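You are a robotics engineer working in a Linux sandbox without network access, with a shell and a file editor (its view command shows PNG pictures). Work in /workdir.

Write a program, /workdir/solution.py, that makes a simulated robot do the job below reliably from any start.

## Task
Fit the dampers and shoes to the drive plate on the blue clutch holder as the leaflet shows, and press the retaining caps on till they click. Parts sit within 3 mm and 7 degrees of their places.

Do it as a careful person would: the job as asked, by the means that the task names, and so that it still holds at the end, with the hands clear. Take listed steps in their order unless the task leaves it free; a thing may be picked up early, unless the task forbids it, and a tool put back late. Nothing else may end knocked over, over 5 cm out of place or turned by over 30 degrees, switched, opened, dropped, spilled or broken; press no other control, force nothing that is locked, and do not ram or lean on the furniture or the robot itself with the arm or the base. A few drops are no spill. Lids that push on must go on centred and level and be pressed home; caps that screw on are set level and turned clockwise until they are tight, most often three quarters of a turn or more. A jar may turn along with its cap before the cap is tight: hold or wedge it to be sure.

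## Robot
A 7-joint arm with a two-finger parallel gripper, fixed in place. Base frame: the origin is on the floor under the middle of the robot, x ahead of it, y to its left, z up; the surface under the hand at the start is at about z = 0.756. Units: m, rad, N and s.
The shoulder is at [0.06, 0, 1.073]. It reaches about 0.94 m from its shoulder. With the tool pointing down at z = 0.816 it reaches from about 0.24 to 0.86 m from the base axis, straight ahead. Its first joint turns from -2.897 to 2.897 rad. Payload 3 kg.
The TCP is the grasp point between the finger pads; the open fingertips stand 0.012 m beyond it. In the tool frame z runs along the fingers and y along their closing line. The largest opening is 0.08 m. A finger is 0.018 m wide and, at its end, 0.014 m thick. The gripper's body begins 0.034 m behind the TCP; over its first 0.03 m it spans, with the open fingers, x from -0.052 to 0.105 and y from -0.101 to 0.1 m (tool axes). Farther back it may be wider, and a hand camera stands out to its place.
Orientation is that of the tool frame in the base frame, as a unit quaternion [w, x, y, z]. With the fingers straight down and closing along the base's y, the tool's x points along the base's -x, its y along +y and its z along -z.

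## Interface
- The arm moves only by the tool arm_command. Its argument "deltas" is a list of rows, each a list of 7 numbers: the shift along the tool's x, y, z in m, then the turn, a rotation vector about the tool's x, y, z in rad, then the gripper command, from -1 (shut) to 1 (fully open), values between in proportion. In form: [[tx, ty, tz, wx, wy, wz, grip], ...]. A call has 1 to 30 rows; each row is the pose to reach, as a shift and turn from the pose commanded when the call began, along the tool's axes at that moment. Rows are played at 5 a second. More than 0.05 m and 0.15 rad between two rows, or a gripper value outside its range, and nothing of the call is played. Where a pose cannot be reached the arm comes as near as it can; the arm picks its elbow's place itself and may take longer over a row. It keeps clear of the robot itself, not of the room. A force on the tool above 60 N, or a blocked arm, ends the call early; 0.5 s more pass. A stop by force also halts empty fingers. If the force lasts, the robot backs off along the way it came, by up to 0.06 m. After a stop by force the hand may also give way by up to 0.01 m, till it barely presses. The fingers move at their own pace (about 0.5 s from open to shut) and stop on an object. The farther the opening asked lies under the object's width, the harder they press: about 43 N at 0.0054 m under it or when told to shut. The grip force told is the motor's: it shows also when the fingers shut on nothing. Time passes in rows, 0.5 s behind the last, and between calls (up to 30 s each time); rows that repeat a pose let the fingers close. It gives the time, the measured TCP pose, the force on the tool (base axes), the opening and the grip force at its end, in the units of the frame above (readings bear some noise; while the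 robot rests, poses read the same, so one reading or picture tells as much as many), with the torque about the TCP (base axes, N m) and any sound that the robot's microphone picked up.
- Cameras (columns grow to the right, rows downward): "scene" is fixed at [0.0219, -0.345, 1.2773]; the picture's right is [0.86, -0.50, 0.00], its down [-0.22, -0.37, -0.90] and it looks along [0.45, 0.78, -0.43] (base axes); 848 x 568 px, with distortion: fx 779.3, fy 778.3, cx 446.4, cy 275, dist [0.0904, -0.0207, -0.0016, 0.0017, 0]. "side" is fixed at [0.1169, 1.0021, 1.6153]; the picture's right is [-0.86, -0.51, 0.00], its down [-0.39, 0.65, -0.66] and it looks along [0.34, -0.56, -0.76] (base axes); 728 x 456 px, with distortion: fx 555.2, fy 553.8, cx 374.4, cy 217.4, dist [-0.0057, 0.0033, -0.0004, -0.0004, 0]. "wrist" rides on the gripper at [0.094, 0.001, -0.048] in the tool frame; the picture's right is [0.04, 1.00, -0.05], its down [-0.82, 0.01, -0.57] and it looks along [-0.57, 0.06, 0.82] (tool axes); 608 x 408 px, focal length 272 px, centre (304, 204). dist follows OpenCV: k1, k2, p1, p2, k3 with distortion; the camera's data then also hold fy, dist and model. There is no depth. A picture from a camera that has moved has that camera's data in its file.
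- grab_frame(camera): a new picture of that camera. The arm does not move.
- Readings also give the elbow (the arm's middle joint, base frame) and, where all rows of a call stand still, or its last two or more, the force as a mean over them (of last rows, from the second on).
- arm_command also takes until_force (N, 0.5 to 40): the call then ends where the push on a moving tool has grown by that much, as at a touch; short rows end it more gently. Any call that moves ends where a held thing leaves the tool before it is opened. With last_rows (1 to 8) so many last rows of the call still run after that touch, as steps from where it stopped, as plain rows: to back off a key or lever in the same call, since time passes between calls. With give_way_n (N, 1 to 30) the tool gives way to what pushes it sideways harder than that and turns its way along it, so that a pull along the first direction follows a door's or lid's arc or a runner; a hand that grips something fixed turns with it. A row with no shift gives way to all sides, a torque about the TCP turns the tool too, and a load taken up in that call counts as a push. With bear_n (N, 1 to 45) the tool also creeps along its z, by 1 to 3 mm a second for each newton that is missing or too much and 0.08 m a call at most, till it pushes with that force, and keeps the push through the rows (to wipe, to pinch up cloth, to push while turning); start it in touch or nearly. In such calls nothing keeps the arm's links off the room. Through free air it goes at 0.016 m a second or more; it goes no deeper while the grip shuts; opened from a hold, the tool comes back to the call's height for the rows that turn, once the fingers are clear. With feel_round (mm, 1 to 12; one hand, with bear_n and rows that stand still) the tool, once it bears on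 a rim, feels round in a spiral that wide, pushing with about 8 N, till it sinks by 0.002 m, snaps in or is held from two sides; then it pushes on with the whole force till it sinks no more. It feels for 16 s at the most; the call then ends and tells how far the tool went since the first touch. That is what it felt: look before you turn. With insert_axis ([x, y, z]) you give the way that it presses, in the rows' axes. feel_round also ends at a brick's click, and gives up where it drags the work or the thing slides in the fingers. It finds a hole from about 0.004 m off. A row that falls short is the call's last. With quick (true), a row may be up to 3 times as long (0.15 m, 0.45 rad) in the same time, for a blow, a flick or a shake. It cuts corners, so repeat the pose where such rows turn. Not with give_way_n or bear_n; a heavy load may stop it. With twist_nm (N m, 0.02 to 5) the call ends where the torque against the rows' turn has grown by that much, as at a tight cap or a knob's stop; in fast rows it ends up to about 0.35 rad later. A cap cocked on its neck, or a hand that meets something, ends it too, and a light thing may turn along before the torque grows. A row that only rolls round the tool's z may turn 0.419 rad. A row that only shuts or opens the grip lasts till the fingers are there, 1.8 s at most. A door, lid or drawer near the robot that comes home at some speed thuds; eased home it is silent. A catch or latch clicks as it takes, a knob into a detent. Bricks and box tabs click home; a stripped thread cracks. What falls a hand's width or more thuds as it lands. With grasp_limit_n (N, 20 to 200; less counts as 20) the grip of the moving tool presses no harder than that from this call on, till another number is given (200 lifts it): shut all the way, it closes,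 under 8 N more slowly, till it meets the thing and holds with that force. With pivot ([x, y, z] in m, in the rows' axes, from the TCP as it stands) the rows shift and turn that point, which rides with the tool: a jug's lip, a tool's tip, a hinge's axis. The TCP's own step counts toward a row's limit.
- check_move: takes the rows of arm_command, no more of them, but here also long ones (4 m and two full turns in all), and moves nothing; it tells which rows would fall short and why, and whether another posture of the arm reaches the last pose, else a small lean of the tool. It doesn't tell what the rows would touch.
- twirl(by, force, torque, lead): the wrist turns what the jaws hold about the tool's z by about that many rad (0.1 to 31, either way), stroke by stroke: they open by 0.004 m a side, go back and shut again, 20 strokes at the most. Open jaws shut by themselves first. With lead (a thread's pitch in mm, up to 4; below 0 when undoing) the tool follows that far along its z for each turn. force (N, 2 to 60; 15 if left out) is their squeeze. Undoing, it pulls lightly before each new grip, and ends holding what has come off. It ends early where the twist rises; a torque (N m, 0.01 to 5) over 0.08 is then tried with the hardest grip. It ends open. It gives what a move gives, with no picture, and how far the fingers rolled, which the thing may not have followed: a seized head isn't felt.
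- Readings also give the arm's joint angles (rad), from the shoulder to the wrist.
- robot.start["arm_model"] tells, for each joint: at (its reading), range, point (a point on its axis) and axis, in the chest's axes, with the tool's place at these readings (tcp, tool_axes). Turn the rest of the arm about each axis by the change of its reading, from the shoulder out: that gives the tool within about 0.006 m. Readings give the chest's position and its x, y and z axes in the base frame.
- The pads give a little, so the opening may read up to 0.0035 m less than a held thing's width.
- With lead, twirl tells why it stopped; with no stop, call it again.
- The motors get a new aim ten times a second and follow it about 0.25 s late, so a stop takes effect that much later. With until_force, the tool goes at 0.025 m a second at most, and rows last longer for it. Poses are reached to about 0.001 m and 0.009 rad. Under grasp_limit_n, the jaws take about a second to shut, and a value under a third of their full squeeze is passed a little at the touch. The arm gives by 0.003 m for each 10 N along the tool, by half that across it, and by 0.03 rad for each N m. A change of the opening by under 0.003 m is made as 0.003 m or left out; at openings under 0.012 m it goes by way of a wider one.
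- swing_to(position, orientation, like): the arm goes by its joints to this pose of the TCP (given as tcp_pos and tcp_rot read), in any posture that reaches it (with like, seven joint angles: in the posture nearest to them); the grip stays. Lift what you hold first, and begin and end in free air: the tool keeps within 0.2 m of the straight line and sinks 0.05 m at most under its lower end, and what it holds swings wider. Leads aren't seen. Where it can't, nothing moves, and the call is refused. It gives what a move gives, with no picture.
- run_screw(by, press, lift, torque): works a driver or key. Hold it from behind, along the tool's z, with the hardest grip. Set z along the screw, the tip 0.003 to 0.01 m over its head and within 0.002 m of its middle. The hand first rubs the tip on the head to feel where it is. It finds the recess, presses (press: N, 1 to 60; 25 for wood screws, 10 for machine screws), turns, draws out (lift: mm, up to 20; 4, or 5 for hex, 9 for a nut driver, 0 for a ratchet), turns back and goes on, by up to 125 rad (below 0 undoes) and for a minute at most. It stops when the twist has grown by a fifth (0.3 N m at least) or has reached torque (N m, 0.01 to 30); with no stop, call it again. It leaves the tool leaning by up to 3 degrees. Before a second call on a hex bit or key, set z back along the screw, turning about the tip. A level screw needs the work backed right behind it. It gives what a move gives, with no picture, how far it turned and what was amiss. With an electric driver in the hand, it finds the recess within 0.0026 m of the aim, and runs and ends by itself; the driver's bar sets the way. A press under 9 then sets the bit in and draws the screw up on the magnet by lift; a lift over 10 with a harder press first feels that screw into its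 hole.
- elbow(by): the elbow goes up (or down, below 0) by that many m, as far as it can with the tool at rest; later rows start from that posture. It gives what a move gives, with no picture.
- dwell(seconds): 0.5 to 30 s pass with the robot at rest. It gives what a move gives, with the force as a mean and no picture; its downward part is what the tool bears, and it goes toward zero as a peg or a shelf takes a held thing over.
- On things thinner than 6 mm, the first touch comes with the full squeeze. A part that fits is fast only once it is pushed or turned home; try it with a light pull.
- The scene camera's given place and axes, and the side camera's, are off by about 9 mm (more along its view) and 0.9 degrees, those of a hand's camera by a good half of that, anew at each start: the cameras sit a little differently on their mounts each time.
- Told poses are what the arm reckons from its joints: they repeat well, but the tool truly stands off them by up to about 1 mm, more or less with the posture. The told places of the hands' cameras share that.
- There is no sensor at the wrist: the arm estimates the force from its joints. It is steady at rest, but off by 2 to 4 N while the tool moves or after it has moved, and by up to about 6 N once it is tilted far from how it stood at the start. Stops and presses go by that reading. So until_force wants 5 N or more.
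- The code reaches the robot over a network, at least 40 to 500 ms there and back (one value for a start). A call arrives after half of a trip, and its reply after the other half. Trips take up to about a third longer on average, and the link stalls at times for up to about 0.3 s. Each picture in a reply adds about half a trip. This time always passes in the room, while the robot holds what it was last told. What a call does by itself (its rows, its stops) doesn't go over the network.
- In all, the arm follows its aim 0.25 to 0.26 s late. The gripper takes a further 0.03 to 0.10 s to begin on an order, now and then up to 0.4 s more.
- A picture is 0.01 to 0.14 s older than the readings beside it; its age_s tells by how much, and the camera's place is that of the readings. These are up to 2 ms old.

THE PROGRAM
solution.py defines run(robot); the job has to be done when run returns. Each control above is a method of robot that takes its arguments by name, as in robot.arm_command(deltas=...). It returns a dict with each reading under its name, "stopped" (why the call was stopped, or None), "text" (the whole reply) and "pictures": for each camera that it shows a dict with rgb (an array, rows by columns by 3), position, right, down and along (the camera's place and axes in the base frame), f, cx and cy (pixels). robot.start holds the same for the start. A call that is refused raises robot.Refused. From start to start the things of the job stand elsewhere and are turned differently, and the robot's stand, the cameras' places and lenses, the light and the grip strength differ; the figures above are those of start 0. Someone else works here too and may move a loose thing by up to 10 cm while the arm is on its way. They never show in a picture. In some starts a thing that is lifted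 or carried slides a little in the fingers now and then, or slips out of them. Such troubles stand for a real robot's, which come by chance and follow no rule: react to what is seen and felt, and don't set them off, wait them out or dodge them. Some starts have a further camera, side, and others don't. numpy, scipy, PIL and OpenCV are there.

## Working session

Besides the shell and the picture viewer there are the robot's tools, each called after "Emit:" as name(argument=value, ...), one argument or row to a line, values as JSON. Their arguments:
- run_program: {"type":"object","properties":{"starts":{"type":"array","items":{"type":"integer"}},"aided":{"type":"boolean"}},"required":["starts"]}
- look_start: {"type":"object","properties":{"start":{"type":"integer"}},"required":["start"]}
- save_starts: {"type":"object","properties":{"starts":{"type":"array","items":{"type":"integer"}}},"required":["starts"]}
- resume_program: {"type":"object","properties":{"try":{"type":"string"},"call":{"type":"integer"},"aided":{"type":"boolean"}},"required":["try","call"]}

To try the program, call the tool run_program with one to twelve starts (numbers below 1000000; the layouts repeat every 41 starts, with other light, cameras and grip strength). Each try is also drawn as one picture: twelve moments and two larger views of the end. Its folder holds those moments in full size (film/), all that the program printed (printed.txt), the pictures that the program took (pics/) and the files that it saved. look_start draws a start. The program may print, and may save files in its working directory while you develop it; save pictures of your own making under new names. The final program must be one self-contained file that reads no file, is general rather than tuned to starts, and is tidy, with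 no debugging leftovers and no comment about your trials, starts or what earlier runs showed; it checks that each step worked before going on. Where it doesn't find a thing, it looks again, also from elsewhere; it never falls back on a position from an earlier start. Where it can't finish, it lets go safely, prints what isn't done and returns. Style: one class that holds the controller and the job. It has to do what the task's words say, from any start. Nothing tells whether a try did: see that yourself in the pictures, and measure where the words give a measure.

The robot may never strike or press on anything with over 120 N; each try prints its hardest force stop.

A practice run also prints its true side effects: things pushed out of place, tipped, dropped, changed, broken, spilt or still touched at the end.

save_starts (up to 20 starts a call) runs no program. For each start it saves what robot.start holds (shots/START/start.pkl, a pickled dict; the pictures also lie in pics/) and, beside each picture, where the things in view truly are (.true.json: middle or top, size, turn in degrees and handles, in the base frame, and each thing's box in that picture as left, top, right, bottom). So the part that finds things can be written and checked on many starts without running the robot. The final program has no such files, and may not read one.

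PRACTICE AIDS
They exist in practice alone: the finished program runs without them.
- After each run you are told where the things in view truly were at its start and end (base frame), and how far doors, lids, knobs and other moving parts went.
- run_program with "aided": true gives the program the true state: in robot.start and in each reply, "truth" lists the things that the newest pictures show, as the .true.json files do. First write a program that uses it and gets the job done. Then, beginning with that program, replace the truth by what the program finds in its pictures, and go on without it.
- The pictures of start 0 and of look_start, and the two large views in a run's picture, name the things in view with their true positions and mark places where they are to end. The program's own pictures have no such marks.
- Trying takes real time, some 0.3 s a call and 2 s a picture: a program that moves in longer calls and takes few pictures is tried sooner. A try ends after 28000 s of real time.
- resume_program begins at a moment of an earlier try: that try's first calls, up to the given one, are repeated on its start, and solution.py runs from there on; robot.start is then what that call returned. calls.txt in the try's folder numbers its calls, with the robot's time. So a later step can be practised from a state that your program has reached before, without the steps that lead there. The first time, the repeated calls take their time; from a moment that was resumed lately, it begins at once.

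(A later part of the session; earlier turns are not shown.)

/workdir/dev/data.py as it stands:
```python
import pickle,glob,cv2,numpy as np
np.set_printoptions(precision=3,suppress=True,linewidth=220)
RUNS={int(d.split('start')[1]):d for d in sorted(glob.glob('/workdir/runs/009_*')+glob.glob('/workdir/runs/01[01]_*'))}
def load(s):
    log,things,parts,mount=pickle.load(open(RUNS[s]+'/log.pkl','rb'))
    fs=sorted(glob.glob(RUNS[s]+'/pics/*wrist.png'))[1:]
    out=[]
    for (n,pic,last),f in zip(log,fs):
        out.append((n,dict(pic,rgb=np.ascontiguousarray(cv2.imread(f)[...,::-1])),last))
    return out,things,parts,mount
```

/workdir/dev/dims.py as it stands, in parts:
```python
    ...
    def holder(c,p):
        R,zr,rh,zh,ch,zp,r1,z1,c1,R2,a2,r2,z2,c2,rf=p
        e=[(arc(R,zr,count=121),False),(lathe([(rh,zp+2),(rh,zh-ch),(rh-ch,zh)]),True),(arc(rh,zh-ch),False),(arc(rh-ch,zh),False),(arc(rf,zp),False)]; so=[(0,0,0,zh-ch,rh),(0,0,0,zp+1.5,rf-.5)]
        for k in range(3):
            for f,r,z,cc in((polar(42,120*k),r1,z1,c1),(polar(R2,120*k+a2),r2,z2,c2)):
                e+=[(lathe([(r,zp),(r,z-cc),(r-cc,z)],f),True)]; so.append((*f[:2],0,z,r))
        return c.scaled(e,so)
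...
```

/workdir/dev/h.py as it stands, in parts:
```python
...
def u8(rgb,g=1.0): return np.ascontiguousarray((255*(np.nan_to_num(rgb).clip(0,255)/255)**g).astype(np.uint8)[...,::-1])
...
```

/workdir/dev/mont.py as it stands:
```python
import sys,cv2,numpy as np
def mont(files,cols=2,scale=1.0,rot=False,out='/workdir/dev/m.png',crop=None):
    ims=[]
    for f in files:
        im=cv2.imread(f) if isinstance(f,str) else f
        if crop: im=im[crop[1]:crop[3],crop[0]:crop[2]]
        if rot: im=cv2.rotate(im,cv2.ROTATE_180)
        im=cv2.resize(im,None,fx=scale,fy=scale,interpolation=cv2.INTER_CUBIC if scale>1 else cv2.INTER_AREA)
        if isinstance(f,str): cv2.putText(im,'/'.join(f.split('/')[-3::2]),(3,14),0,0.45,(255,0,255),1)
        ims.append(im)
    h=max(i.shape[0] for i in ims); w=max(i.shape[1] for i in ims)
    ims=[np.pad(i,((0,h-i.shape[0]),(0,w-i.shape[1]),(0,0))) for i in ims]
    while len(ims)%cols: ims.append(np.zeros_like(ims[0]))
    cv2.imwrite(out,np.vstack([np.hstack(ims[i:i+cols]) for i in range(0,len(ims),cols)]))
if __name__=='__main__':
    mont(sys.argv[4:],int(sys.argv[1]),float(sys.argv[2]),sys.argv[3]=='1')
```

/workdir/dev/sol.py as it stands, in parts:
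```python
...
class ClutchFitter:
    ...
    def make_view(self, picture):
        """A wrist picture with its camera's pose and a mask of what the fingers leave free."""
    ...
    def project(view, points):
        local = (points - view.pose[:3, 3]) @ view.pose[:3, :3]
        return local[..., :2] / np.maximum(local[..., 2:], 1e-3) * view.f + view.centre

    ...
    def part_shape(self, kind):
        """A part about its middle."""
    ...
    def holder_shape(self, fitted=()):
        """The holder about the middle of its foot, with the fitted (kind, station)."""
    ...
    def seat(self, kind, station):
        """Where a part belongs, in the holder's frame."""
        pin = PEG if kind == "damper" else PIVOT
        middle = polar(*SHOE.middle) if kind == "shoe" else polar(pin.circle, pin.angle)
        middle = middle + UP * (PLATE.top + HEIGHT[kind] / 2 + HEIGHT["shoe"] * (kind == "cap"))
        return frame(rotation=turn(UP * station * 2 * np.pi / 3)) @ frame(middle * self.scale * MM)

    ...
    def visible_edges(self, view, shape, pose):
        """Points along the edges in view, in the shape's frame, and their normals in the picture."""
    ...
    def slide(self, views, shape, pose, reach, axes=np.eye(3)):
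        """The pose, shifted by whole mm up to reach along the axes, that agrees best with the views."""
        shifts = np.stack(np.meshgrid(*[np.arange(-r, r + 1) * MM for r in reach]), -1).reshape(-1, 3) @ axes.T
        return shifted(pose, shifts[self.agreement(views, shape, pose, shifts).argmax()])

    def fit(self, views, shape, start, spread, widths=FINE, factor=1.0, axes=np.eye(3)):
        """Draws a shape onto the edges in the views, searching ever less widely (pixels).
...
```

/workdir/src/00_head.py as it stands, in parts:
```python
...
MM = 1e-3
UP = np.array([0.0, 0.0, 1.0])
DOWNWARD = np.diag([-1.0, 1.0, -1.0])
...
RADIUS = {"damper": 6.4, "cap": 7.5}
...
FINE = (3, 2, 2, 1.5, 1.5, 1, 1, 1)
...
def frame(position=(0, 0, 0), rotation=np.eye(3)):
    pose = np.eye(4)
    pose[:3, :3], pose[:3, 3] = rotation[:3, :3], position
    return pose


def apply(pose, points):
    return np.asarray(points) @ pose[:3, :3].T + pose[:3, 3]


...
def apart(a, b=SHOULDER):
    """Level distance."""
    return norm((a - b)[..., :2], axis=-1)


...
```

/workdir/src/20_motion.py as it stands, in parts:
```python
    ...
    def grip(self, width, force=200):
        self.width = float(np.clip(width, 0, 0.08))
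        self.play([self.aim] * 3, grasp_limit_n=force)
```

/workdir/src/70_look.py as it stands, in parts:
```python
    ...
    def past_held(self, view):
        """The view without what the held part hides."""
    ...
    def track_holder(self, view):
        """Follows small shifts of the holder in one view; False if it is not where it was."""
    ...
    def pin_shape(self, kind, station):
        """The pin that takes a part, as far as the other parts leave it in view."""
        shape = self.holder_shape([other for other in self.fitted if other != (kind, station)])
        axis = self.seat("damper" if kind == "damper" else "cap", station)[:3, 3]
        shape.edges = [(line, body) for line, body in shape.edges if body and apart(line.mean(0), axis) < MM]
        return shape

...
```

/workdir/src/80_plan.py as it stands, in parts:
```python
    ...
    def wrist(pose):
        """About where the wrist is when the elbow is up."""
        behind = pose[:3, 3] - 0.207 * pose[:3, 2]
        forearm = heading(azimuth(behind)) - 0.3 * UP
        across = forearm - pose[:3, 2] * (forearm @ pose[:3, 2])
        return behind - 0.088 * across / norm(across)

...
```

Emit:
run_program(
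  starts=[4,9,5],
  aided=true,
)

```text
start 4: the program ran to its end; ended at 548 s after 378 calls; force stops 0; side effects: none; picture: runs/019_start4/film.png
truly, at the start (base frame, m): clutch holder middle [0.246, 0.446, 0.788], turned 179.0 degrees; rubber damper middle [0.418, 0.395, 0.761], turned 85.0 degrees; clutch shoe middle [0.219, 0.708, 0.773], turned 133.0 degrees; rubber damper middle [0.37, 0.222, 0.771], turned -101.0 degrees; clutch shoe middle [0.14, 0.626, 0.773], turned -62.0 degrees; rubber damper middle [0.391, 0.272, 0.771], turned 179.0 degrees; clutch shoe middle [0.231, 0.64, 0.773], turned 41.0 degrees; retaining cap middle [0.282, 0.337, 0.76], turned 11.0 degrees; retaining cap middle [0.335, 0.264, 0.77], turned -72.0 degrees; retaining cap middle [0.389, 0.35, 0.77], turned 40.0 degrees; damper board middle [0.369, 0.293, 0.76], turned -49.0 degrees; broken clip middle [0.472, 0.511, 0.756], turned -11.0 degrees; shoe board middle [0.141, 0.65, 0.76], turned -59.0 degrees
truly, at the end (base frame, m): clutch holder middle [0.246, 0.446, 0.788], turned 179.0 degrees; rubber damper middle [0.239, 0.487, 0.801], turned 109.0 degrees; clutch shoe middle [0.258, 0.48, 0.802], turned 28.0 degrees; rubber damper middle [0.286, 0.433, 0.801], turned -20.0 degrees; clutch shoe middle [0.27, 0.42, 0.802], turned -91.0 degrees; rubber damper middle [0.214, 0.419, 0.801], turned 158.0 degrees; clutch shoe middle [0.211, 0.439, 0.802], turned 148.0 degrees; retaining cap middle [0.208, 0.47, 0.817], turned -5.0 degrees; retaining cap middle [0.286, 0.468, 0.817], turned -58.0 degrees; retaining cap middle [0.245, 0.401, 0.817], turned 54.0 degrees; damper board middle [0.369, 0.293, 0.76], turned -50.0 degrees; broken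 clip middle [0.472, 0.511, 0.756], turned -11.0 degrees; shoe board middle [0.141, 0.65, 0.76], turned -59.0 degrees
All dampers, shoes and caps are fitted.

start 9: the program ran to its end; ended at 923 s after 565 calls; force stops 0; side effects: none; picture: runs/019_start9/film.png
truly, at the start (base frame, m): clutch holder middle [0.56, 0.509, 0.782], turned -159.0 degrees; rubber damper middle [0.54, 0.257, 0.767], turned 125.0 degrees; clutch shoe middle [0.353, 0.497, 0.769], turned 153.0 degrees; rubber damper middle [0.642, 0.334, 0.767], turned 17.0 degrees; clutch shoe middle [0.391, 0.623, 0.769], turned 122.0 degrees; rubber damper middle [0.632, 0.418, 0.757], turned -118.0 degrees; clutch shoe middle [0.486, 0.728, 0.758], turned -157.0 degrees; retaining cap middle [0.555, 0.347, 0.766], turned -124.0 degrees; retaining cap middle [0.671, 0.384, 0.757], turned 167.0 degrees; retaining cap middle [0.59, 0.255, 0.766], turned 162.0 degrees
truly, at the end (base frame, m): clutch holder middle [0.563, 0.51, 0.782], turned -158.0 degrees; rubber damper middle [0.601, 0.513, 0.794], turned 80.0 degrees; clutch shoe middle [0.561, 0.543, 0.794], turned 51.0 degrees; rubber damper middle [0.547, 0.476, 0.794], turned 21.0 degrees; clutch shoe middle [0.592, 0.496, 0.794], turned -69.0 degrees; rubber damper middle [0.542, 0.542, 0.794], turned -35.0 degrees; clutch shoe middle [0.536, 0.492, 0.794], turned 171.0 degrees; retaining cap middle [0.588, 0.543, 0.807], turned -111.0 degrees; retaining cap middle [0.523, 0.516, 0.807], turned 150.0 degrees; retaining cap middle [0.579, 0.473, 0.807], turned 177.0 degrees; damper board middle [0.579, 0.318, 0.756], turned -27.0 degrees; shoe board middle [0.403, 0.605, 0.757], turned -57.0 degrees
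All dampers, shoes and caps are fitted.

start 5: the program ran to its end; ended at 538 s after 377 calls; force stops 0; side effects: none; picture: runs/019_start5/film.png
truly, at the start (base frame, m): clutch holder middle [0.247, 0.524, 0.794], turned -162.0 degrees; rubber damper middle [0.489, 0.57, 0.777], turned -165.0 degrees; clutch shoe middle [0.096, 0.488, 0.778], turned -156.0 degrees; rubber damper middle [0.43, 0.631, 0.777], turned 109.0 degrees; clutch shoe middle [0.027, 0.676, 0.778], turned -44.0 degrees; rubber damper middle [0.365, 0.529, 0.767], turned 36.0 degrees; clutch shoe middle [0.128, 0.689, 0.775], turned -19.0 degrees; retaining cap middle [0.442, 0.554, 0.776], turned 140.0 degrees; retaining cap middle [0.469, 0.573, 0.776], turned -136.0 degrees; retaining cap middle [0.443, 0.664, 0.776], turned -131.0 degrees; damper board middle [0.453, 0.597, 0.765], turned -7.0 degrees; broken clip middle [0.319, 0.737, 0.762], turned -138.0 degrees
truly, at the end (base frame, m): clutch holder middle [0.248, 0.524, 0.794], turned -162.0 degrees; rubber damper middle [0.29, 0.524, 0.807], turned -20.0 degrees; clutch shoe middle [0.247, 0.56, 0.808], turned 48.0 degrees; rubber damper middle [0.226, 0.561, 0.807], turned 133.0 degrees; clutch shoe middle [0.217, 0.506, 0.808], turned 168.0 degrees; rubber damper middle [0.226, 0.488, 0.807], turned 43.0 degrees; clutch shoe middle [0.278, 0.506, 0.808], turned -73.0 degrees; retaining cap middle [0.203, 0.534, 0.822], turned 165.0 degrees; retaining cap middle [0.262, 0.481, 0.822], turned -130.0 degrees; retaining cap middle [0.278, 0.558, 0.822], turned -128.0 degrees; shoe board middle [0.054, 0.591, 0.765], turned 2.0 degrees; damper board middle [0.453, 0.597, 0.765], turned -7.0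 degrees
All dampers, shoes and caps are fitted.
```

```bash
cd /workdir; grep -v -E "^[0-9]+ (list|map)|chk" runs/019_start4/notes.txt | cut -c1-130
```

```text
61 holder 0.76 1.06
89 examine damper 0.83 [0.418 0.395 0.762] 0.00 T[-0.3 -0.5 -0.9] 0 #20
89 grasp 0.01 0.01 [-2.8  0.   0. ] True
92 hover 0.80 [-0.1  0.  -0. ] #21
97 grip 11.40 13.51 [ 0.5  0.1 -0. ]
100 held 0.72 [-0.  0.  8.] [-0. -0. -0.] 11.40 T[ 0.6 -0.4  0.2] 0 #22
104 held 0.70 [-0.  0.  8.] [-0. -0.  0.] 11.40 T[ 0.4 -0.2 -0.5] 0 #23
104 track 0.77 [-0.2 -0.1  0. ] 0.00 #23
104 pin 0.59 [-0. -0. -0.] #23
107 held 0.73 [-0.  0.  8.] [-0.  0. -0.] 11.40 T[ 0.8 -0.2 -0.5] 0 #24
107 track 0.76 [0.3 0.1 0. ] 0.00 #24
107 pin 0.58 [-0. -0. -0.] #24
112 aligned [0.4 0.  1.7]
114 lowered [-0.2  0.4  0. ] 12.24 [-1.   0.4 -0.8]
121 released 0.00
121 track 0.77 [-0.1  0.1  0. ] -0.03 #25
121 seated damper 0.69 0.08 [ 0.1 -0.  -0.2] #25
130 examine damper 0.89 [0.391 0.272 0.771] 0.00 T[-0.1 -0.2 -0.3] 0 #27
130 grasp 0.01 0.01 [-1.9  0.   0. ] True
133 hover 0.85 [-0.  -0.2 -0. ] #28
138 grip 11.50 13.51 [-0.3 -0.5 -0.5]
141 held 0.74 [-0.  -0.1  6.6] [-0.  0. -0.] 11.50 T[ 0.2  0.5 -0.2] 0 #29
146 held 0.71 [-0.  -0.1  6.7] [-0. -0.  0.] 11.50 T[0.2 0.4 0.1] 0 #30
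146 track 0.78 [ 0.2 -0.3  0. ] -0.11 #30
146 pin 0.45 [-0.  -0.1 -0. ] #30
149 held 0.61 [-0.  -0.1  6.6] [-0. -0. -0.] 11.50 T[-0.5  0.3 -0. ] 0 #31
149 track 0.78 [-0.   0.2  0. ] 0.14 #31
149 pin 0.59 [-0.  -0.1  0. ] #31
154 aligned [-0.4  0.2  1.9]
156 felt [-0.1 -0.2 11.5] [-0.4  0.7 -0.7]
157 lowered [-0.5 -0.2  0.6] 12.24 [-0.9  1.9  0.7]
164 released 0.20
164 track 0.76 [ 0.1 -0.2  0. ] -0.13 #32
164 seated damper 0.63 0.21 [ 0.  -0.1  0. ] #32
172 examine damper 0.89 [0.37  0.222 0.771] 0.00 T[-0.1 -0.1 -0.4] 0 #34
172 grasp 0.00 0.00 [1.9 0.  0. ] True
175 hover 0.84 [-0.1 -0.1 -0. ] #35
181 grip 11.50 13.51 [ 0.3 -0.1  0.4]
184 held 0.72 [-0.   0.1  7.7] [-0.  0. -0.] 11.50 T[0.1 0.1 0.3] 2 #36
189 held 0.67 [-0.   0.   7.7] [ 0. -0. -0.] 11.50 T[-0.  -0.2 -0.3] 3 #37
189 track 0.71 [0.  0.3 0. ] 0.25 #37
189 pin 0.55 [-0.  0.  0.] #37
191 held 0.65 [-0.  -0.   7.7] [-0.  0.  0.] 11.50 T[-0.1  0.3  0.4] 2 #38
191 track 0.70 [-0.4  0.1  0. ] -0.10 #38
191 pin 0.56 [-0.  -0.1  0. ] #38
196 aligned [-0.5  0.2  1.3]
198 felt [-0.1 -0.3 11.5] [0.3 1.3 2.3]
199 felt [ 0.  -0.5 11.3] [0.4 2.  0.2]
199 lowered [-0.5 -0.3 11.3] 12.24 [0.4 2.  0.2]
201 held 0.71 [ 0.  -0.1  7.7] [-0. -0.  0.] 13.10 T[-0.4 -0.2 -0.1] 2 #39
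201 track 0.72 [ 0.1 -0.   0. ] -0.02 #39
201 pin 0.58 [-0.  -0.1  0. ] #39
206 aligned [ 0.2 -0.1  1.9]
208 lowered [-0.   0.2  0.3] 12.24 [0.7 0.4 2.2]
215 released 0.20
215 track 0.71 [0.2 0.2 0. ] 0.14 #40
215 seated damper 0.60 0.02 [0.  0.  0.3] #40
225 examine shoe 0.85 [0.144 0.625 0.773] 0.06 T[-0.2 -0.2 -0.2] 0 #42
225 grasp 0.00 0.00 [-12.4   0.1  -0. ] True
229 hover 0.85 [ 0.2 -0.1  0. ] #43
234 grip 28.50 28.66 [ 0.  -0.2 -0.2]
237 held 0.83 [ 2.4  5.1 15. ] [-0.7 -0.   3. ] 28.00 T[-0.4 -0.1  0.4] 1 #44
241 held 0.86 [ 2.5  5.2 14.9] [-0.4 -0.1  0. ] 28.00 T[-0.9 -0.   0.1] 1 #45
241 track 0.71 [ 0.1  0.1 -0. ] 0.13 #45
241 pin 0.71 [ 0.1 -0.1  0. ] #45
243 held 0.87 [ 2.5  5.2 14.9] [-0. -0.  0.] 28.00 T[-0.9  0.3  0.6] 0 #46
243 track 0.72 [-0.2 -0.5  0. ] -0.34 #46
243 pin 0.73 [-0.  -0.1  0. ] #46
248 aligned [ 0.3 -0.2  1.7]
252 lowered [-0.2  0.   0.5] 24.16 [-0.1  0.3  1.9]
259 released 0.00
259 track 0.74 [-0.4  1.   0. ] -0.32 #47
259 seated shoe 0.79 0.50 [-0.  -0.   0.3] #47
267 examine shoe 0.84 [0.215 0.708 0.774] 0.23 T[ 0.   0.3 -0.6] 0 #49
267 grasp 0.00 0.00 [187.4  -0.2  -0. ] True
275 hover 0.84 [-0.2  0.3 -0. ] #50
280 grip 28.50 28.66 [-0.6 -0.2 -0.4]
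283 held 0.83 [ 0.5  5.  12.9] [-0.1  0.4  0.1] 28.50 T[-0.7  0.6  0.4] 0 #51
289 held 0.84 [ 0.5  4.9 12.9] [0.2 0.1 0. ] 28.50 T[-0.6  0.5 -0.1] 0 #52
289 track 0.76 [-0.1 -0.1  0. ] 0.26 #52
289 pin 0.57 [0.  0.1 0. ] #52
291 held 0.85 [ 0.6  4.9 12.9] [-0.  0.  0.] 28.50 T[-0.9  0.3  0.5] 0 #53
291 track 0.78 [ 0.2 -0.   0. ] -0.00 #53
291 pin 0.56 [-0.   0.1  0. ] #53
297 aligned [ 0.1 -0.5  1.6]
300 lowered [0.38  0.32  0.766] 24.16 [1.3 0.2 0. ]
307 released 0.00
307 track 0.79 [-0.  -0.2  0. ] -0.09 #54
307 seated shoe 0.83 0.50 [0.1 0.1 0.2] #54
319 examine shoe 0.82 [0.231 0.644 0.773] 0.52 T[ 0.2 -0.6 -0.2] 0 #56
319 grasp 0.07 0.07 [89.8  0.  -0.5] True
323 hover 0.83 [-0.1 -0.2 -0. ] #57
328 grip 28.50 28.66 [-0.5 -0.1 -0. ]
331 held 0.79 [-4.5  5.2 13.2] [-0.2  0.1  0. ] 28.50 T[-0.9  0.1  0.6] 0 #58
338 held 0.86 [-4.4  5.3 13.1] [-0.2 -0.1  0.1] 28.50 T[-0.  -0.3 -0.1] 0 #59
338 track 0.87 [-0.8  0.3  0. ] -0.30 #59
338 pin 0.56 [-0.1 -0.1  0. ] #59
340 held 0.86 [-4.4  5.3 13.1] [0. 0. 0.] 28.50 T[-0.9 -0.1  0.6] 0 #60
340 track 0.84 [ 0.7 -0.2  0. ] 0.04 #60
340 pin 0.54 [-0.1 -0.2  0. ] #60
346 aligned [ 0.4 -0.7  1.3]
349 lowered [-0.109 -0.07   0.714] 24.16 [-1.5  1.4 -1.2]
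356 released 0.00
356 track 0.83 [0.2 0.2 0. ] 0.12 #61
356 seated shoe 0.74 0.50 [-0.208 -0.047  0.951] #61
372 examine cap 0.83 [0.282 0.338 0.76 ] 0.00 T[-0.1 -0.6 -0.2] 0 #63
372 grasp 0.09 0.09 [33.3  0.   0. ] True
374 hover 0.83 [-0.1 -0.1 -0. ] #64
379 grip 14.20 15.83 [-0.6 -0.7 -0.3]
382 held 0.75 [-0.   0.1  7.8] [-0.  0. -0.] 14.20 T[0.1 0.4 0.6] 1 #65
386 held 0.73 [-0.   0.1  7.9] [0. 0. 0.] 14.20 T[-0.3  0.7  0.7] 1 #66
386 track 0.74 [ 0.1 -0.8  0. ] -0.35 #66
386 pin 0.37 [ 0. -0. -0.] #66
389 held 0.69 [-0.   0.1  7.9] [-0. -0. -0.] 14.40 T[-0.8 -0.3  0. ] 1 #67
389 track 0.65 [0.2 0.3 0. ] 0.59 #67
389 pin 0.42 [ 0. -0. -0.] #67
395 aligned [ 0.6 -0.1  1.2]
396 felt [-0.8 -0.3  6.9] [-0.3  1.5 -0.5]
398 felt [-0.5 -0.4  2.3] [-3.5  1.5  1. ]
399 felt [-0.5 -0.5  2.2] [-3.7  0.4  1.4]
399 lowered [ 0.1 -0.6  2.2] 8.34 [-3.7  0.4  1.4]
404 pressed True [-5.5 -3.9 13.5] [-1.6  0.  -1.5] [-0.3 -0.6 -6.4]
412 released 0.00
412 track 0.73 [-0.2 -0.1  0. ] -0.77 #68
412 seated cap 0.80 -0.10 [ 0.  -0.   0.3] #68
422 examine cap 0.83 [0.335 0.264 0.771] 0.00 T[ 0.1  0.2 -0.7] 0 #70
422 grasp 0.00 0.00 [1.2 0.  0. ] True
424 hover 0.81 [-0.3  0.  -0. ] #71
430 grip 14.10 15.83 [-0.   0.2 -0.2]
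433 held 0.76 [-0.  -0.1  8.7] [ 0.  0. -0.] 14.10 T[-0.2 -0.2  0.3] 0 #72
436 held 0.72 [-0.  -0.1  8.6] [ 0. -0. -0.] 14.10 T[ 0.1 -0.3  0.2] 0 #73
436 track 0.73 [0.1 0.5 0. ] 0.67 #73
436 pin 0.47 [ 0. -0. -0.] #73
439 held 0.75 [-0.  -0.1  8.7] [-0.  0.  0.] 14.10 T[0.  0.1 0.4] 0 #74
439 track 0.69 [ 0.1 -0.1  0. ] 0.01 #74
439 pin 0.41 [ 0. -0. -0.] #74
445 aligned [ 0.4 -0.2  1.6]
446 felt [0.  0.1 7.5] [-0.9  0.  -1.2]
448 felt [-0.1  0.   7.3] [-0.7 -0.5 -1.5]
448 lowered [ 0.3 -0.2  7.3] 8.34 [-0.7 -0.5 -1.5]
449 held 0.75 [-0.  -0.1  8.7] [ 0.  0. -0.] 14.10 T[-0.   0.2  0.2] 0 #75
449 track 0.69 [-0.1  0.2  0. ] 0.02 #75
449 pin 0.39 [ 0. -0. -0.] #75
455 aligned [0.2 0.  1.7]
457 felt [ 0.1 -0.1  7.2] [ 0.3  0.6 -0.6]
458 felt [ 0.  -0.1  7.1] [-1.3 -1.4  4.6]
458 lowered [ 0.2 -0.1  7.1] 8.34 [-1.3 -1.4  4.6]
460 held 0.75 [-0.  -0.1  8.8] [-0.  0. -0.] 14.10 T[ 0.8  0.1 -0.1] 0 #76
460 track 0.69 [-0.  0.  0.] -0.01 #76
460 pin 0.37 [ 0. -0. -0.] #76
466 aligned [-0.5 -0.1  1.3]
467 felt [0.1 0.  7.3] [ 0.5 -1.   0.3]
469 felt [ 0.  -0.1  7.1] [-2.  -3.1  6.4]
469 lowered [-0.5 -0.2  7.1] 8.34 [-2.  -3.1  6.4]
470 held 0.75 [-0.  -0.1  8.8] [-0.  0. -0.] 14.10 T[-0.   0.6  0.1] 0 #77
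470 track 0.68 [ 0.1 -0.   0. ] -0.00 #77
470 pin 0.46 [ 0. -0. -0.] #77
476 aligned [0.4 0.1 1.6]
478 felt [ 0.1 -0.5  6.4] [ 0.5  0.3 -0.7]
479 felt [ 0.  -0.6  2.1] [ 0.3  0.5 -1.4]
481 felt [ 0.2 -0.6  2. ] [ 0.7  0.9 -0.9]
481 lowered [ 0.6 -0.5  2. ] 8.34 [ 0.7  0.9 -0.9]
487 pressed True [ 0.9 -2.6 17.9] [ 0.5 -0.3 -0.9] [-0.2 -1.5 -9.6]
495 released 0.00
495 track 0.74 [ 0.1 -0.3  0. ] -0.17 #78
495 seated cap 0.78 -0.09 [ 0.  -0.   0.6] #78
504 examine cap 0.82 [0.389 0.35  0.77 ] 0.00 T[ 0.2 -0.4 -0.4] 0 #80
504 grasp 0.00 0.00 [-1.8  0.   0. ] True
507 hover 0.81 [ 0.1 -0.  -0. ] #81
512 grip 14.20 15.83 [-0.1 -0.5  0.4]
515 held 0.67 [ 0.  -0.   9.2] [-0.  0. -0.] 14.20 T[ 0.6  0.  -0.1] 0 #82
518 held 0.69 [0.  0.  9.2] [ 0. -0. -0.] 14.20 T[-0.1 -0.1  0.1] 0 #83
518 track 0.79 [-0.4 -0.1  0. ] -0.21 #83
518 pin 0.42 [-0. -0. -0.] #83
521 held 0.68 [0.  0.  9.2] [ 0. -0. -0.] 14.20 T[ 0.4  0.2 -0.3] 0 #84
521 track 0.71 [-0.2 -0.1  0. ] -0.02 #84
521 pin 0.45 [-0.  -0.1 -0. ] #84
527 aligned [ 0.2 -0.1  1.4]
529 felt [0.2 0.4 1.6] [-0.6 -2.   1.5]
530 lowered [0.3 0.1 1.6] 8.34 [ 1.1 -0.8  3.6]
534 pressed True [-0.6 -3.4 17.3] [0.6 0.9 0.3] [-0.2 -0.8 -6.4]
542 released 0.00
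542 track 0.77 [0.3 0.3 0. ] 0.17 #85
542 seated cap 0.76 -0.06 [ 0.  -0.   0.6] #85
```

View /workdir/runs/019_start4/film.png

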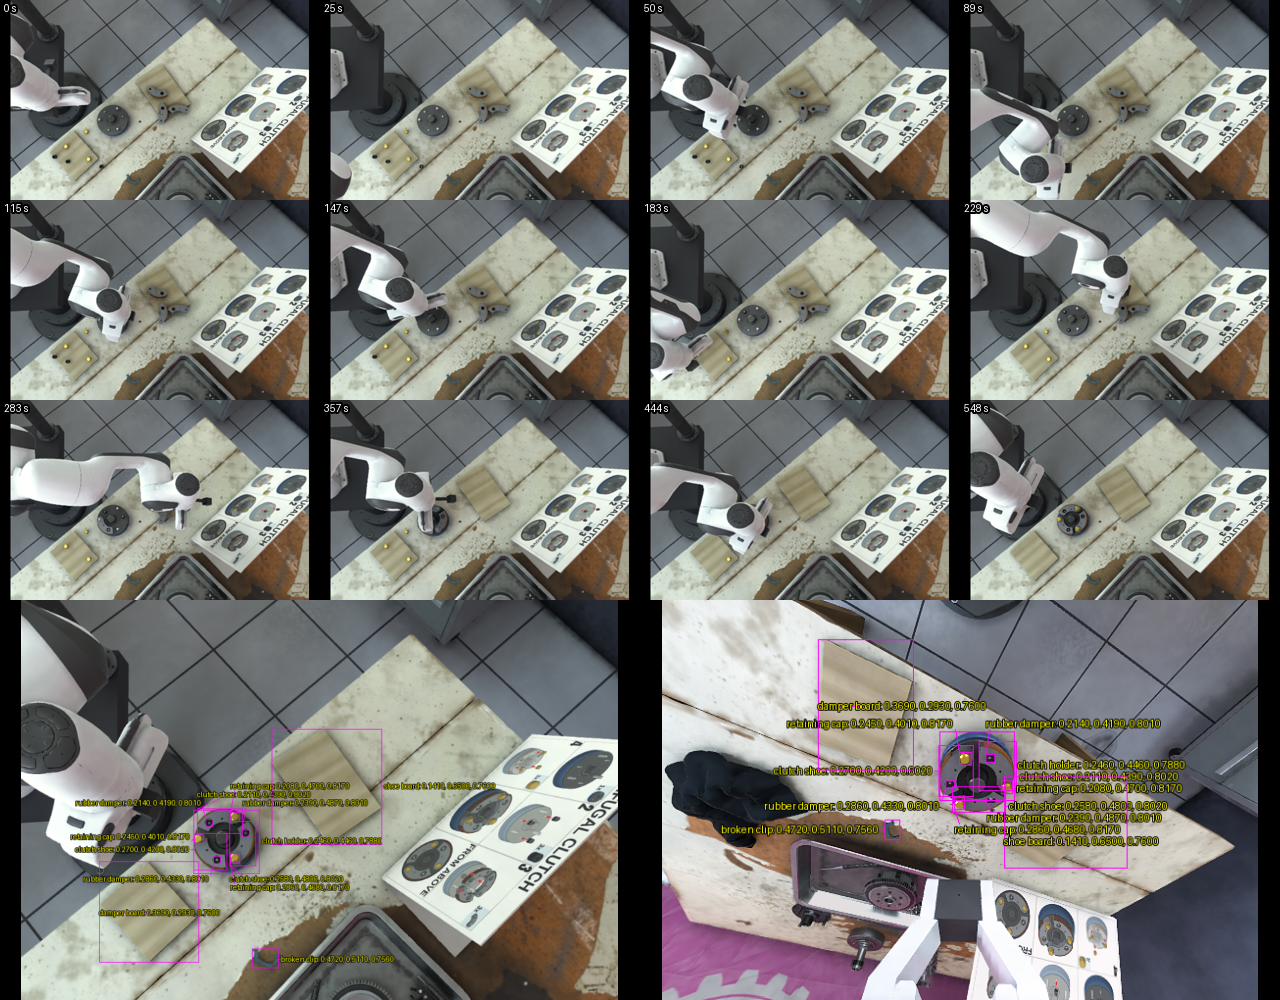

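```bash
cd /workdir && ls runs/019_start4 runs/019_start4/film; tail -3 runs/019_start4/calls.txt | cut -c1-300; ls runs/019_start4/pics | tail -3; du -sh runs; df -h . | tail -1; for s in 9 5; do echo == $s; grep -E "SETBACK|lowered|pressed|set down|touch" runs/019_start$s/notes.txt | cut -c1-110; done
```

```text
runs/019_start4:
calls.txt
film
film.png
notes.txt
pics
plan.png
printed.txt
solution.py
states.pkl
tiles.png

runs/019_start4/film:
00_0s.png
01_25s.png
02_50s.png
03_89s.png
04_115s.png
05_147s.png
06_183s.png
07_229s.png
08_283s.png
09_357s.png
10_444s.png
11_548s.png
376 542.9 s grab_frame
377 545.0 s arm_command
378 547.6 s arm_command
403_wrist.png
419_wrist.json
419_wrist.png
1.1G	runs
/dev/vda        252G  3.0G   79G   4% /
== 9
133 lowered [-0.2  0.  10.3] 11.00 [-0.4  0.2 -0.2]
145 lowered [-0.2 -0.8 10.5] 11.00 [-2.2 -0.1  1.3]
156 lowered [-0.  -0.6  9.9] 11.00 [-0.4 -0.8 -0.2]
168 lowered [-0.7 -0.3 10.1] 11.00 [-0.3  1.  -0.2]
179 lowered [ 0.5  0.2 10.9] 11.00 [-1.  -0.9 -0.3]
190 lowered [ 0.7 -0.  10.5] 11.00 [-0.5  0.6 -0.3]
201 lowered [ 0.2  0.6 10.9] 11.00 [-1.3  1.3  0.6]
213 lowered [ 0.3 -0.1 10.2] 11.00 [0.3 0.2 0.1]
224 lowered [ 0.2 -0.  11. ] 11.00 [-0.1  0.2  1.1]
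236 lowered [-0.1  0.4 10.9] 11.00 [-0.2  0.1 -0.3]
247 lowered [0.6 0.3 2.1] 11.00 [2.8 4.4 1.8]
296 lowered [ 0.2  0.6 10.4] 11.00 [-0.9  1.2 -0.3]
307 lowered [-0.3  0.7  9.9] 11.00 [-1.  -0.4  0.8]
319 lowered [-0.4  0.6 10.7] 11.00 [-0.5  0.   0. ]
329 lowered [-0.   0.2 -0. ] 11.00 [-0.6  1.3  0.2]
379 lowered [-0.2 -0.2  0.4] 11.00 [-1.2  0.5 -1.2]
436 lowered [ 0.3  0.3 17.8] 21.72 [-0.4 -0.4 -3.2]
454 lowered [ 0.4 -1.   1.8] 21.72 [-1.7 -2.5 -2.4]
512 lowered [-0.3 -0.9  1.4] 21.72 [-2.9 -0.9  0.1]
569 lowered [-0.8  0.6  1.3] 21.72 [-4.3  5.9 -0.4]
619 set down 0.54 0.54 [0.662 0.157 0.767] [-25.4  49.8  -0. ]
681 set down 0.10 0.10 [0.66  0.156 0.767] [-25.4  49.8  -0. ]
736 lowered [-0.4  0.1  6.4] 7.49 [ 0.7  1.  -0.2]
748 lowered [0.3 0.3 7.5] 7.49 [-0.7  1.1 -0.6]
758 lowered [-0.1 -0.5  1.9] 7.49 [-1.4 -1.5  2.8]
772 pressed True [-3.8 -4.3 30.4] [-0.6  0.4  0.1] [ -2.2  -3.  -17.6]
822 lowered [0.2 0.2 1.3] 7.49 [ 2.7  3.5 -0.1]
834 pressed True [ 1.2  2.5 25.8] [0.2 1.9 0. ] [ -2.5  -2.4 -16. ]
886 lowered [-0.2  0.2  2. ] 7.49 [-3.6 -0.6  2.4]
905 pressed True [-5.9 -3.7 39.3] [-1.   1.6 -0.4] [ -3.1  -4.  -25.6]
== 5
111 lowered [ 0.   0.5 13.4] 12.24 [-0.3 -0.4  3.1]
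121 lowered [-0.2 -0.3 12.2] 12.24 [-0.3  0.9  2.1]
129 lowered [ 0.1  0.  12.7] 12.24 [1.6 0.  0.9]
139 lowered [ 0.534 -0.045  0.781] 12.24 [ 2.  -1.3  5. ]
180 lowered [0.2 0.6 0.1] 12.24 [0.9 0.  4. ]
225 lowered [-0.1 -0.3 11.7] 12.24 [-0.2  0.1  2.4]
234 lowered [ 0.1 -0.4  0.5] 12.24 [-0.1  0.3  3.2]
280 lowered [-0.2 -0.3  0.7] 24.16 [ 2.  -1.6  2.1]
331 lowered [0.1 0.2 0.6] 24.16 [ 0.  -0.4  1.4]
380 lowered [-0.337 -0.126  0.82 ] 24.16 [-2.7 -0.9  3.7]
422 lowered [-0.1  0.2  2.1] 8.34 [-0.1 -2.1  6.8]
426 pressed True [ 0.  -5.7 18.9] [-0.4  0.5  0.4] [-0.1 -0.8 -6.4]
469 lowered [0.3 0.2 2.1] 8.34 [-1.3 -0.7  5.6]
474 pressed True [-3.2 -5.1 21.8] [-0.349  0.411  0.883] [-0.3 -1.  -8. ]
518 lowered [-0.4  0.3  2.1] 8.34 [ 1.1 -3.7  3.9]
524 pressed True [-0.6 -9.5 22.5] [ 0.522 -0.234  0.844] [-0.6 -1.6 -9.6]
```

```bash
cd /workdir && grep -v -E "^[0-9]+ (list|map|pin)|chk" runs/019_start9/notes.txt | cut -c1-120 | head -84
```

```text
71 holder 0.74 0.95
104 examine damper 0.88 [0.643 0.334 0.767] 0.00 T[-0.5  0.2 -0.3] 0 #20
104 grasp 0.00 0.00 [0.2 0.  0. ] True
107 hover 0.77 [ 0.2  0.2 -0. ] #21
113 grip 8.60 12.14 [ 0.1 -0.2 -0. ]
117 held 0.59 [-0.  -0.2  8.2] [ 0.  0. -0.] 8.60 T[ 0.6  0.9 -0.1] 0 #22
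121 held 0.58 [-0.  -0.   8.3] [-0.  0.  0.] 8.60 T[ 1.1  0.4 -0. ] 0 #23
121 track 0.77 [0.3 0.2 0. ] -0.46 #23
123 held 0.48 [-0.  -0.1  8.3] [-0. -0.  0.] 8.60 T[ 0.5  0.3 -0.1] 0 #24
123 track 0.75 [0.4 1.1 0. ] 0.65 #24
130 aligned [-0.4  0.2  1.8]
132 felt [ 0.9 -0.2 11. ] [-1.  -0.1 -0.2]
133 felt [ 0.2 -0.2 10.3] [-0.4  0.2 -0.2]
133 lowered [-0.2  0.  10.3] 11.00 [-0.4  0.2 -0.2]
135 held 0.59 [-0.   0.3  8.3] [ 0. -0. -0.] 11.60 T[ 0.2  0.8 -0.5] 0 #25
135 track 0.73 [ 0.4 -0.1  0. ] 0.05 #25
142 aligned [-0.  -1.2  1.1]
143 felt [-0.2  0.4 10.7] [-0.3  1.1 -0.8]
145 felt [-0.2  0.4 10.5] [-2.2 -0.1  1.3]
145 lowered [-0.2 -0.8 10.5] 11.00 [-2.2 -0.1  1.3]
147 held 0.57 [-0.   0.3  8.2] [-0. -0.  0.] 11.60 T[1.3 0.3 0.2] 0 #26
147 track 0.73 [-0.3  0.2 -0. ] 0.14 #26
153 aligned [-0.1 -0.3  1.7]
155 felt [ 0.2 -0.2 10. ] [-0.7 -0.9  0.3]
156 felt [ 0.1 -0.3  9.9] [-0.4 -0.8 -0.2]
156 lowered [-0.  -0.6  9.9] 11.00 [-0.4 -0.8 -0.2]
158 held 0.61 [-0.   0.2  8.2] [-0.  0. -0.] 11.60 T[ 0.9  0.8 -0.6] 1 #27
158 track 0.73 [-0. -0. -0.] -0.08 #27
164 aligned [-0.6 -0.6  1.7]
166 felt [ 0.   0.3 10.3] [-0.2  1.  -1.3]
168 felt [-0.1  0.3 10.1] [-0.3  1.  -0.2]
168 lowered [-0.7 -0.3 10.1] 11.00 [-0.3  1.  -0.2]
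170 held 0.61 [0.  0.3 8.2] [0. 0. 0.] 11.60 T[ 1.2  0.4 -0.1] 1 #28
170 track 0.75 [ 0.1 -0.3  0. ] -0.12 #28
176 aligned [0.5 0.2 1.3]
177 felt [ 0.  -0.1 10.9] [-1.4 -0.6  0.1]
179 felt [ 0.   0.  10.9] [-1.  -0.9 -0.3]
179 lowered [ 0.5  0.2 10.9] 11.00 [-1.  -0.9 -0.3]
181 held 0.60 [-0.   0.2  8.1] [-0.  0.  0.] 11.60 T[ 0.2  0.8 -0.4] 1 #29
181 track 0.73 [-0.1  0.1 -0. ] 0.22 #29
187 aligned [ 1.  -0.7  1.8]
189 felt [-0.2  0.8 10.6] [-0.4  0.7 -0.7]
190 felt [-0.3  0.7 10.5] [-0.5  0.6 -0.3]
190 lowered [ 0.7 -0.  10.5] 11.00 [-0.5  0.6 -0.3]
192 held 0.59 [-0.   0.2  8.1] [-0.  0.  0.] 11.60 T[ 0.6  0.7 -0.4] 1 #30
192 track 0.73 [ 0.1  0.  -0. ] -0.02 #30
198 aligned [-0.2  0.3  1.5]
200 felt [ 0.3  0.2 10.9] [-1.3  1.   0.6]
201 felt [ 0.4  0.3 10.9] [-1.3  1.3  0.6]
201 lowered [ 0.2  0.6 10.9] 11.00 [-1.3  1.3  0.6]
203 held 0.57 [-0.   0.2  8.1] [ 0. -0. -0.] 11.60 T[ 0.8  0.6 -0.3] 2 #31
203 track 0.72 [-0.1  0.1  0. ] 0.06 #31
209 aligned [-0.2  0.   1.6]
211 felt [ 0.7 -0.2 10. ] [ 1.3  0.6 -0.3]
213 felt [ 0.5 -0.1 10.2] [0.3 0.2 0.1]
213 lowered [ 0.3 -0.1 10.2] 11.00 [0.3 0.2 0.1]
214 held 0.55 [-0.   0.3  8.1] [0. 0. 0.] 11.60 T[ 0.3  0.6 -0.5] 2 #32
214 track 0.73 [ 0.1 -0.1  0. ] -0.18 #32
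221 aligned [ 0.2 -0.4  1.5]
223 felt [ 0.4  0.7 11.2] [-0.1  0.2  0.4]
224 felt [ 0.   0.4 11. ] [-0.1  0.2  1.1]
224 lowered [ 0.2 -0.  11. ] 11.00 [-0.1  0.2  1.1]
226 held 0.57 [-0.   0.3  8. ] [-0. -0.  0.] 11.60 T[ 0.8  0.6 -0.6] 2 #33
226 track 0.74 [-0.1 -0.  -0. ] 0.11 #33
232 aligned [-0.3  0.3  1.6]
234 felt [ 0.1 -0.1 10.9] [-0.1  0.  -0.5]
236 felt [ 0.2  0.1 10.9] [-0.2  0.1 -0.3]
236 lowered [-0.1  0.4 10.9] 11.00 [-0.2  0.1 -0.3]
237 held 0.55 [-0.   0.2  8. ] [ 0. -0. -0.] 11.60 T[ 1.   0.7 -0.5] 3 #34
237 track 0.73 [ 0.1 -0.1 -0. ] -0.01 #34
244 aligned [0.1 0.3 1.8]
246 felt [0.7 0.2 3.2] [ 1.   1.8 -1.3]
247 lowered [0.6 0.3 2.1] 11.00 [2.8 4.4 1.8]
255 released 0.00
255 track 0.71 [-0.1 -0.3 -0. ] -0.64 #35
255 seated damper 0.42 0.18 [ 0.  -0.  -0.8] #35
264 examine damper 0.87 [0.632 0.418 0.757] 0.00 T[-0.   0.4 -0.4] 0 #37
264 grasp 0.09 0.09 [-36.1   0.    0. ] True
268 hover 0.82 [ 0.2 -0.1 -0. ] #38
275 grip 8.70 12.14 [-0.3 -0.2  0.2]
278 held 0.63 [-0.  -0.1  8.7] [-0.  0. -0.] 8.90 T[0.4 1.1 0.1] 0 #39
284 held 0.56 [-0.  -0.   8.8] [-0.  0.  0.] 8.90 T[ 0.3  1.4 -0.2] 0 #40
284 track 0.76 [-0.7 -0.5 -0. ] 0.15 #40
286 held 0.61 [-0.   0.   8.8] [ 0.  0. -0.] 8.90 T[0.1 0.3 0.3] 0 #41
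```

```bash
cd /workdir && cat dev/t23.py | head -40; ls runs/019_start9/pics | head -12; cat runs/019_start9/pics/$(ls runs/019_start9/pics | grep json | sed -n 30p)
```

```text
from h import *
import json
for s in sorted(RUNS):
    c,V,things,parts=make(s); c.holder=None; c.fitted=[]; sc,H=pickle.load(open(f'cache/H{s}.pkl','rb')); t=time.time()
    r=c.measure_holder(V['cal'],c.spot_holder(V['cal']))
    print(s,'%.2f %.3f %.2f %.2f %.1fs'%(r.score,c.scale-sc,norm(r.pose[:3,3]-H[:3,3])*1e3,np.degrees(wrap(rotvec(r.pose@inv(H))[2],2*np.pi/3)),time.time()-t),end=' | ')
R='/workdir/runs/015_start0/pics/'
fs=sorted(glob.glob(R+'*wrist.png'))
def pic(f):
    p=json.load(open(f[:-3]+'json')); p['rgb']=cv2.imread(f)[...,::-1]; return p
c,V,things,parts=make(0); c.scale,c.holder=pickle.load(open(f'cache/H0.pkl','rb')); c.fitted=[(k,s) for k in KINDS[:2] for s in range(3)]
T=[float(l.split()[1]) for l in open(R+'../calls.txt') if 'grab' in l]
for end in (461,508,555):
    k=np.searchsorted(T,end); W=[c.make_view(pic(f)) for f in fs[1:][k-6:k]]; p=c.spot_holder(W); t=time.time(); r=c.measure_holder(W,p); print(p,r.score,r.pose[:3,3],time.time()-t)
000_scene.json
000_scene.png
000_side.json
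000_side.png
000_wrist.json
000_wrist.png
001_wrist.json
001_wrist.png
005_wrist.json
005_wrist.png
007_wrist.json
007_wrist.png
{"position": [0.4729, 0.4289, 0.8678], "right": [-0.6344, 0.7707, -0.0606], "down": [0.6456, 0.5713, 0.5068], "along": [0.4252, 0.2823, -0.86], "f": 227.0, "cx": 304.0, "cy": 204.0, "age_s": 0.03}
```

```bash
cd /workdir && cat > dev/r.py <<'E'
"""replay helper: state + view of a snap of a debug run"""
from h import *
import json, pickle
def load_run(run):
    R=f'/workdir/runs/{run}/'
    S,scen,free=pickle.load(open(R+'states.pkl','rb'))
    fs=sorted(glob.glob(R+'pics/*wrist.png'),key=lambda f:int(f.split('/')[-1].split('_')[0]))[2:]
    def at(i):
        c=object.__new__(ClutchFitter); import copy; vars(c).update(copy.deepcopy(S[i])); c.scenery,c.free_spots=scen,free; c.note=lambda *a,**k:None
        p=json.load(open(fs[i][:-3]+'json')); p['rgb']=cv2.imread(fs[i])[...,::-1]
        return c,c.make_view(p)
    at.S=S
    return at
def zoom(c,v,point,half,k,items=(),g=0.55):
    mid=c.project(v,point); size=int(2*half*k); M=np.array([[-k,0,size/2+k*mid[0]],[0,-k,size/2+k*mid[1]]])
    im=cv2.warpAffine(u8(v.rgb,g),M,(size,size),flags=cv2.INTER_CUBIC)
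    for shape,pose,col in items:
        P,n=c.visible_edges(v,shape,pose)
        for p in c.project(v,apply(pose,P))@M[:,:2].T+M[:,2]: cv2.circle(im,tuple(np.round(p*16).astype(int).tolist()),24,col,-1,cv2.LINE_AA,4)
    return im
E
cat > dev/q2.py <<'E'
from r import *
T=[]
for run,i in (('019_start9',25),('019_start9',41),('019_start5',24),('019_start4',24)):
    c,v=load_run(run)(i); hp=v.tool@c.held.grip
    print(run,v.f,np.round(c.fix[:3,3]/MM,1),np.round(c.mount[:3,3]/MM))
    items=[(c.part_shape(c.held.kind),hp,(0,0,255)),(c.holder_shape(c.fitted),c.holder,(0,255,0))]
    T.append(np.vstack([zoom(c,v,hp[:3,3]-0.014*UP,45,4),zoom(c,v,hp[:3,3]-0.014*UP,45,4,items)]))
cv2.imwrite('/workdir/dev/o.png',np.hstack(T))
E
cd dev && python q2.py
```

```text
019_start9 227.0 [-0.6  3.8 -1.7] [ 86.   5. -43.]
019_start9 227.0 [-0.6  3.8 -1.7] [ 86.   5. -43.]
019_start5 234.0 [ 4.  -5.5  5.6] [ 88.  -3. -45.]
019_start4 218.5 [0.7 0.4 0.5] [ 85.   1. -42.]
```

View /workdir/dev/o.png

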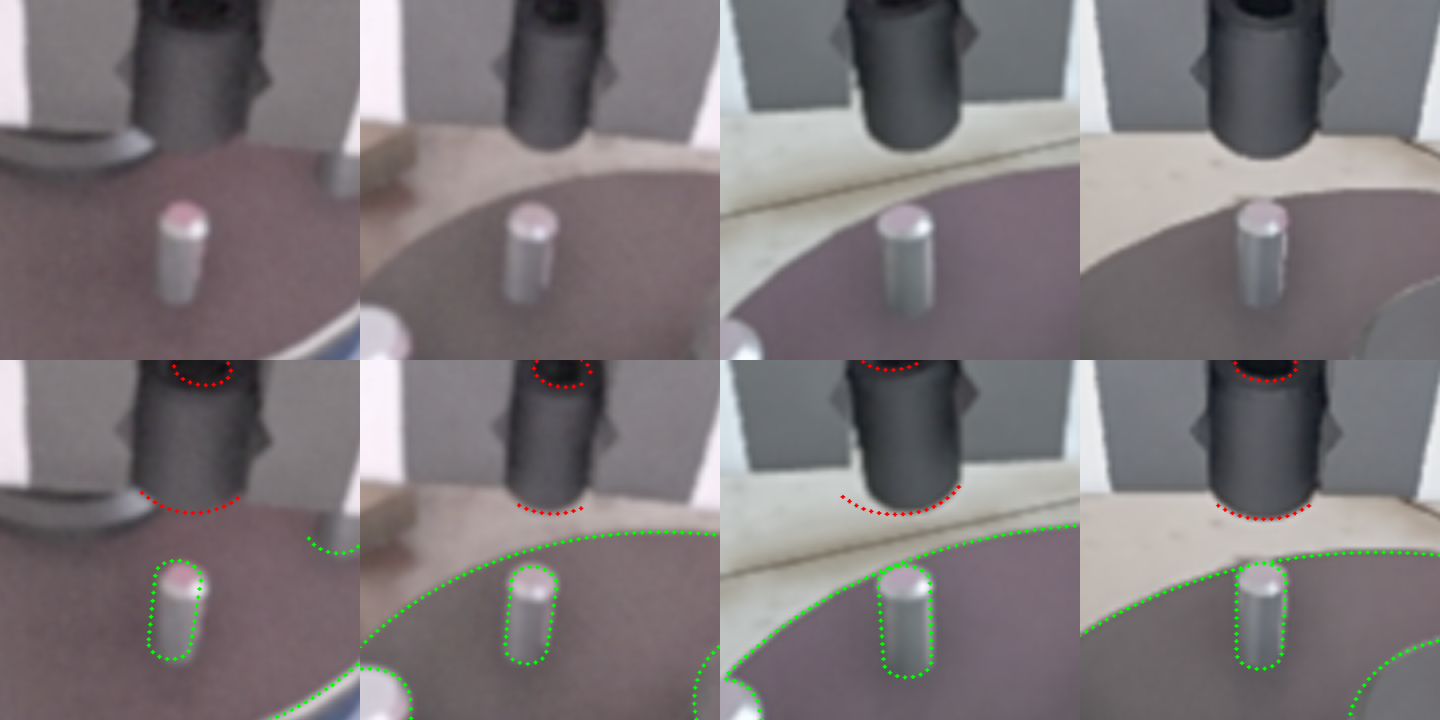

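```bash
cd /workdir && cat > dev/q3.py <<'E'
from r import *
T=[]
for run,ids in (('019_start9',(24,25,41,)),('019_start5',(24,)),('019_start4',(24,74))):
  at=load_run(run)
  for i in ids:
    c,v=at(i); held=c.held; shape=c.part_shape(held.kind); axes=v.tool[:3,:3]
    sq=min(1,(c.opening+0.0003)/(2*RADIUS[held.kind]*c.scale*MM)) if held.kind=='damper' else 1
    w=Record(**{**vars(v),'free':np.ones_like(v.free)})
    out=[]
    for vv in (v,w):
        st=c.slide([vv],shape,v.tool@frame(held.grip[2,3]*UP,DOWNWARD*[1,sq,1]),(0,3,6),axes)
        r=c.fit([vv],shape,st,[0,0.002,0.002,0,0,0,0],axes=axes); out.append(r)
    pv=c.past_held(v); c.track_holder(pv)
    st=min(range(3),key=lambda k:apart((c.holder@c.seat(held.kind,k))[:3,3],v.tool[:3,3])); ps=c.pin_shape(held.kind,st)
    p=c.fit([pv],ps,c.holder,[0.001,0.001,0,0,0,0,0],FINE[1:])
    print(run,i,round(sq,2),[(np.round(apply(inv(v.tool),r.pose[:3,3])/MM,2),round(r.score,2)) for r in out],np.round(axes.T@(p.pose[:3,3]-c.holder[:3,3])/MM,2),round(p.score,2))
    hp=out[1].pose
    T.append(np.vstack([zoom(c,w,hp[:3,3]-0.007*UP,48,4)[:,70:-70],zoom(c,w,hp[:3,3]-0.007*UP,48,4,[(shape,hp,(0,0,255)),(ps,p.pose,(0,255,0))])[:,70:-70]]))
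cv2.imwrite('/workdir/dev/o.png',np.hstack(T))
E
cd dev && python q3.py
```

```text
019_start9 24 0.73 [(array([0.  , 0.26, 8.29]), np.float64(0.56)), (array([0.  , 0.07, 8.28]), np.float64(0.7))] [ 0.65 -0.34 -0.  ] 0.64
019_start9 25 0.98 [(array([0.  , 0.35, 8.25]), np.float64(0.6)), (array([0.  , 0.12, 8.25]), np.float64(0.69))] [ 0.74 -0.43 -0.  ] 0.66
019_start9 41 0.76 [(array([-0.  ,  0.5 ,  8.87]), np.float64(0.68)), (array([-0.  ,  0.28,  8.86]), np.float64(0.77))] [-0.43  0.2  -0.  ] 0.59
019_start5 24 0.78 [(array([-0.  , -0.28, 10.09]), np.float64(0.66)), (array([-0.  , -0.6 , 10.04]), np.float64(0.72))] [ 0.04 -0.16  0.  ] 0.57
019_start4 24 0.87 [(array([ 0.  , -0.08,  7.98]), np.float64(0.75)), (array([-0.  , -0.1 ,  7.99]), np.float64(0.81))] [-0.14 -0.02  0.  ] 0.57
019_start4 74 1 [(array([-0.  , -0.06,  8.7 ]), np.float64(0.75)), (array([-0.  , -0.13,  8.7 ]), np.float64(0.67))] [ 0.07 -0.1  -0.  ] 0.4
```

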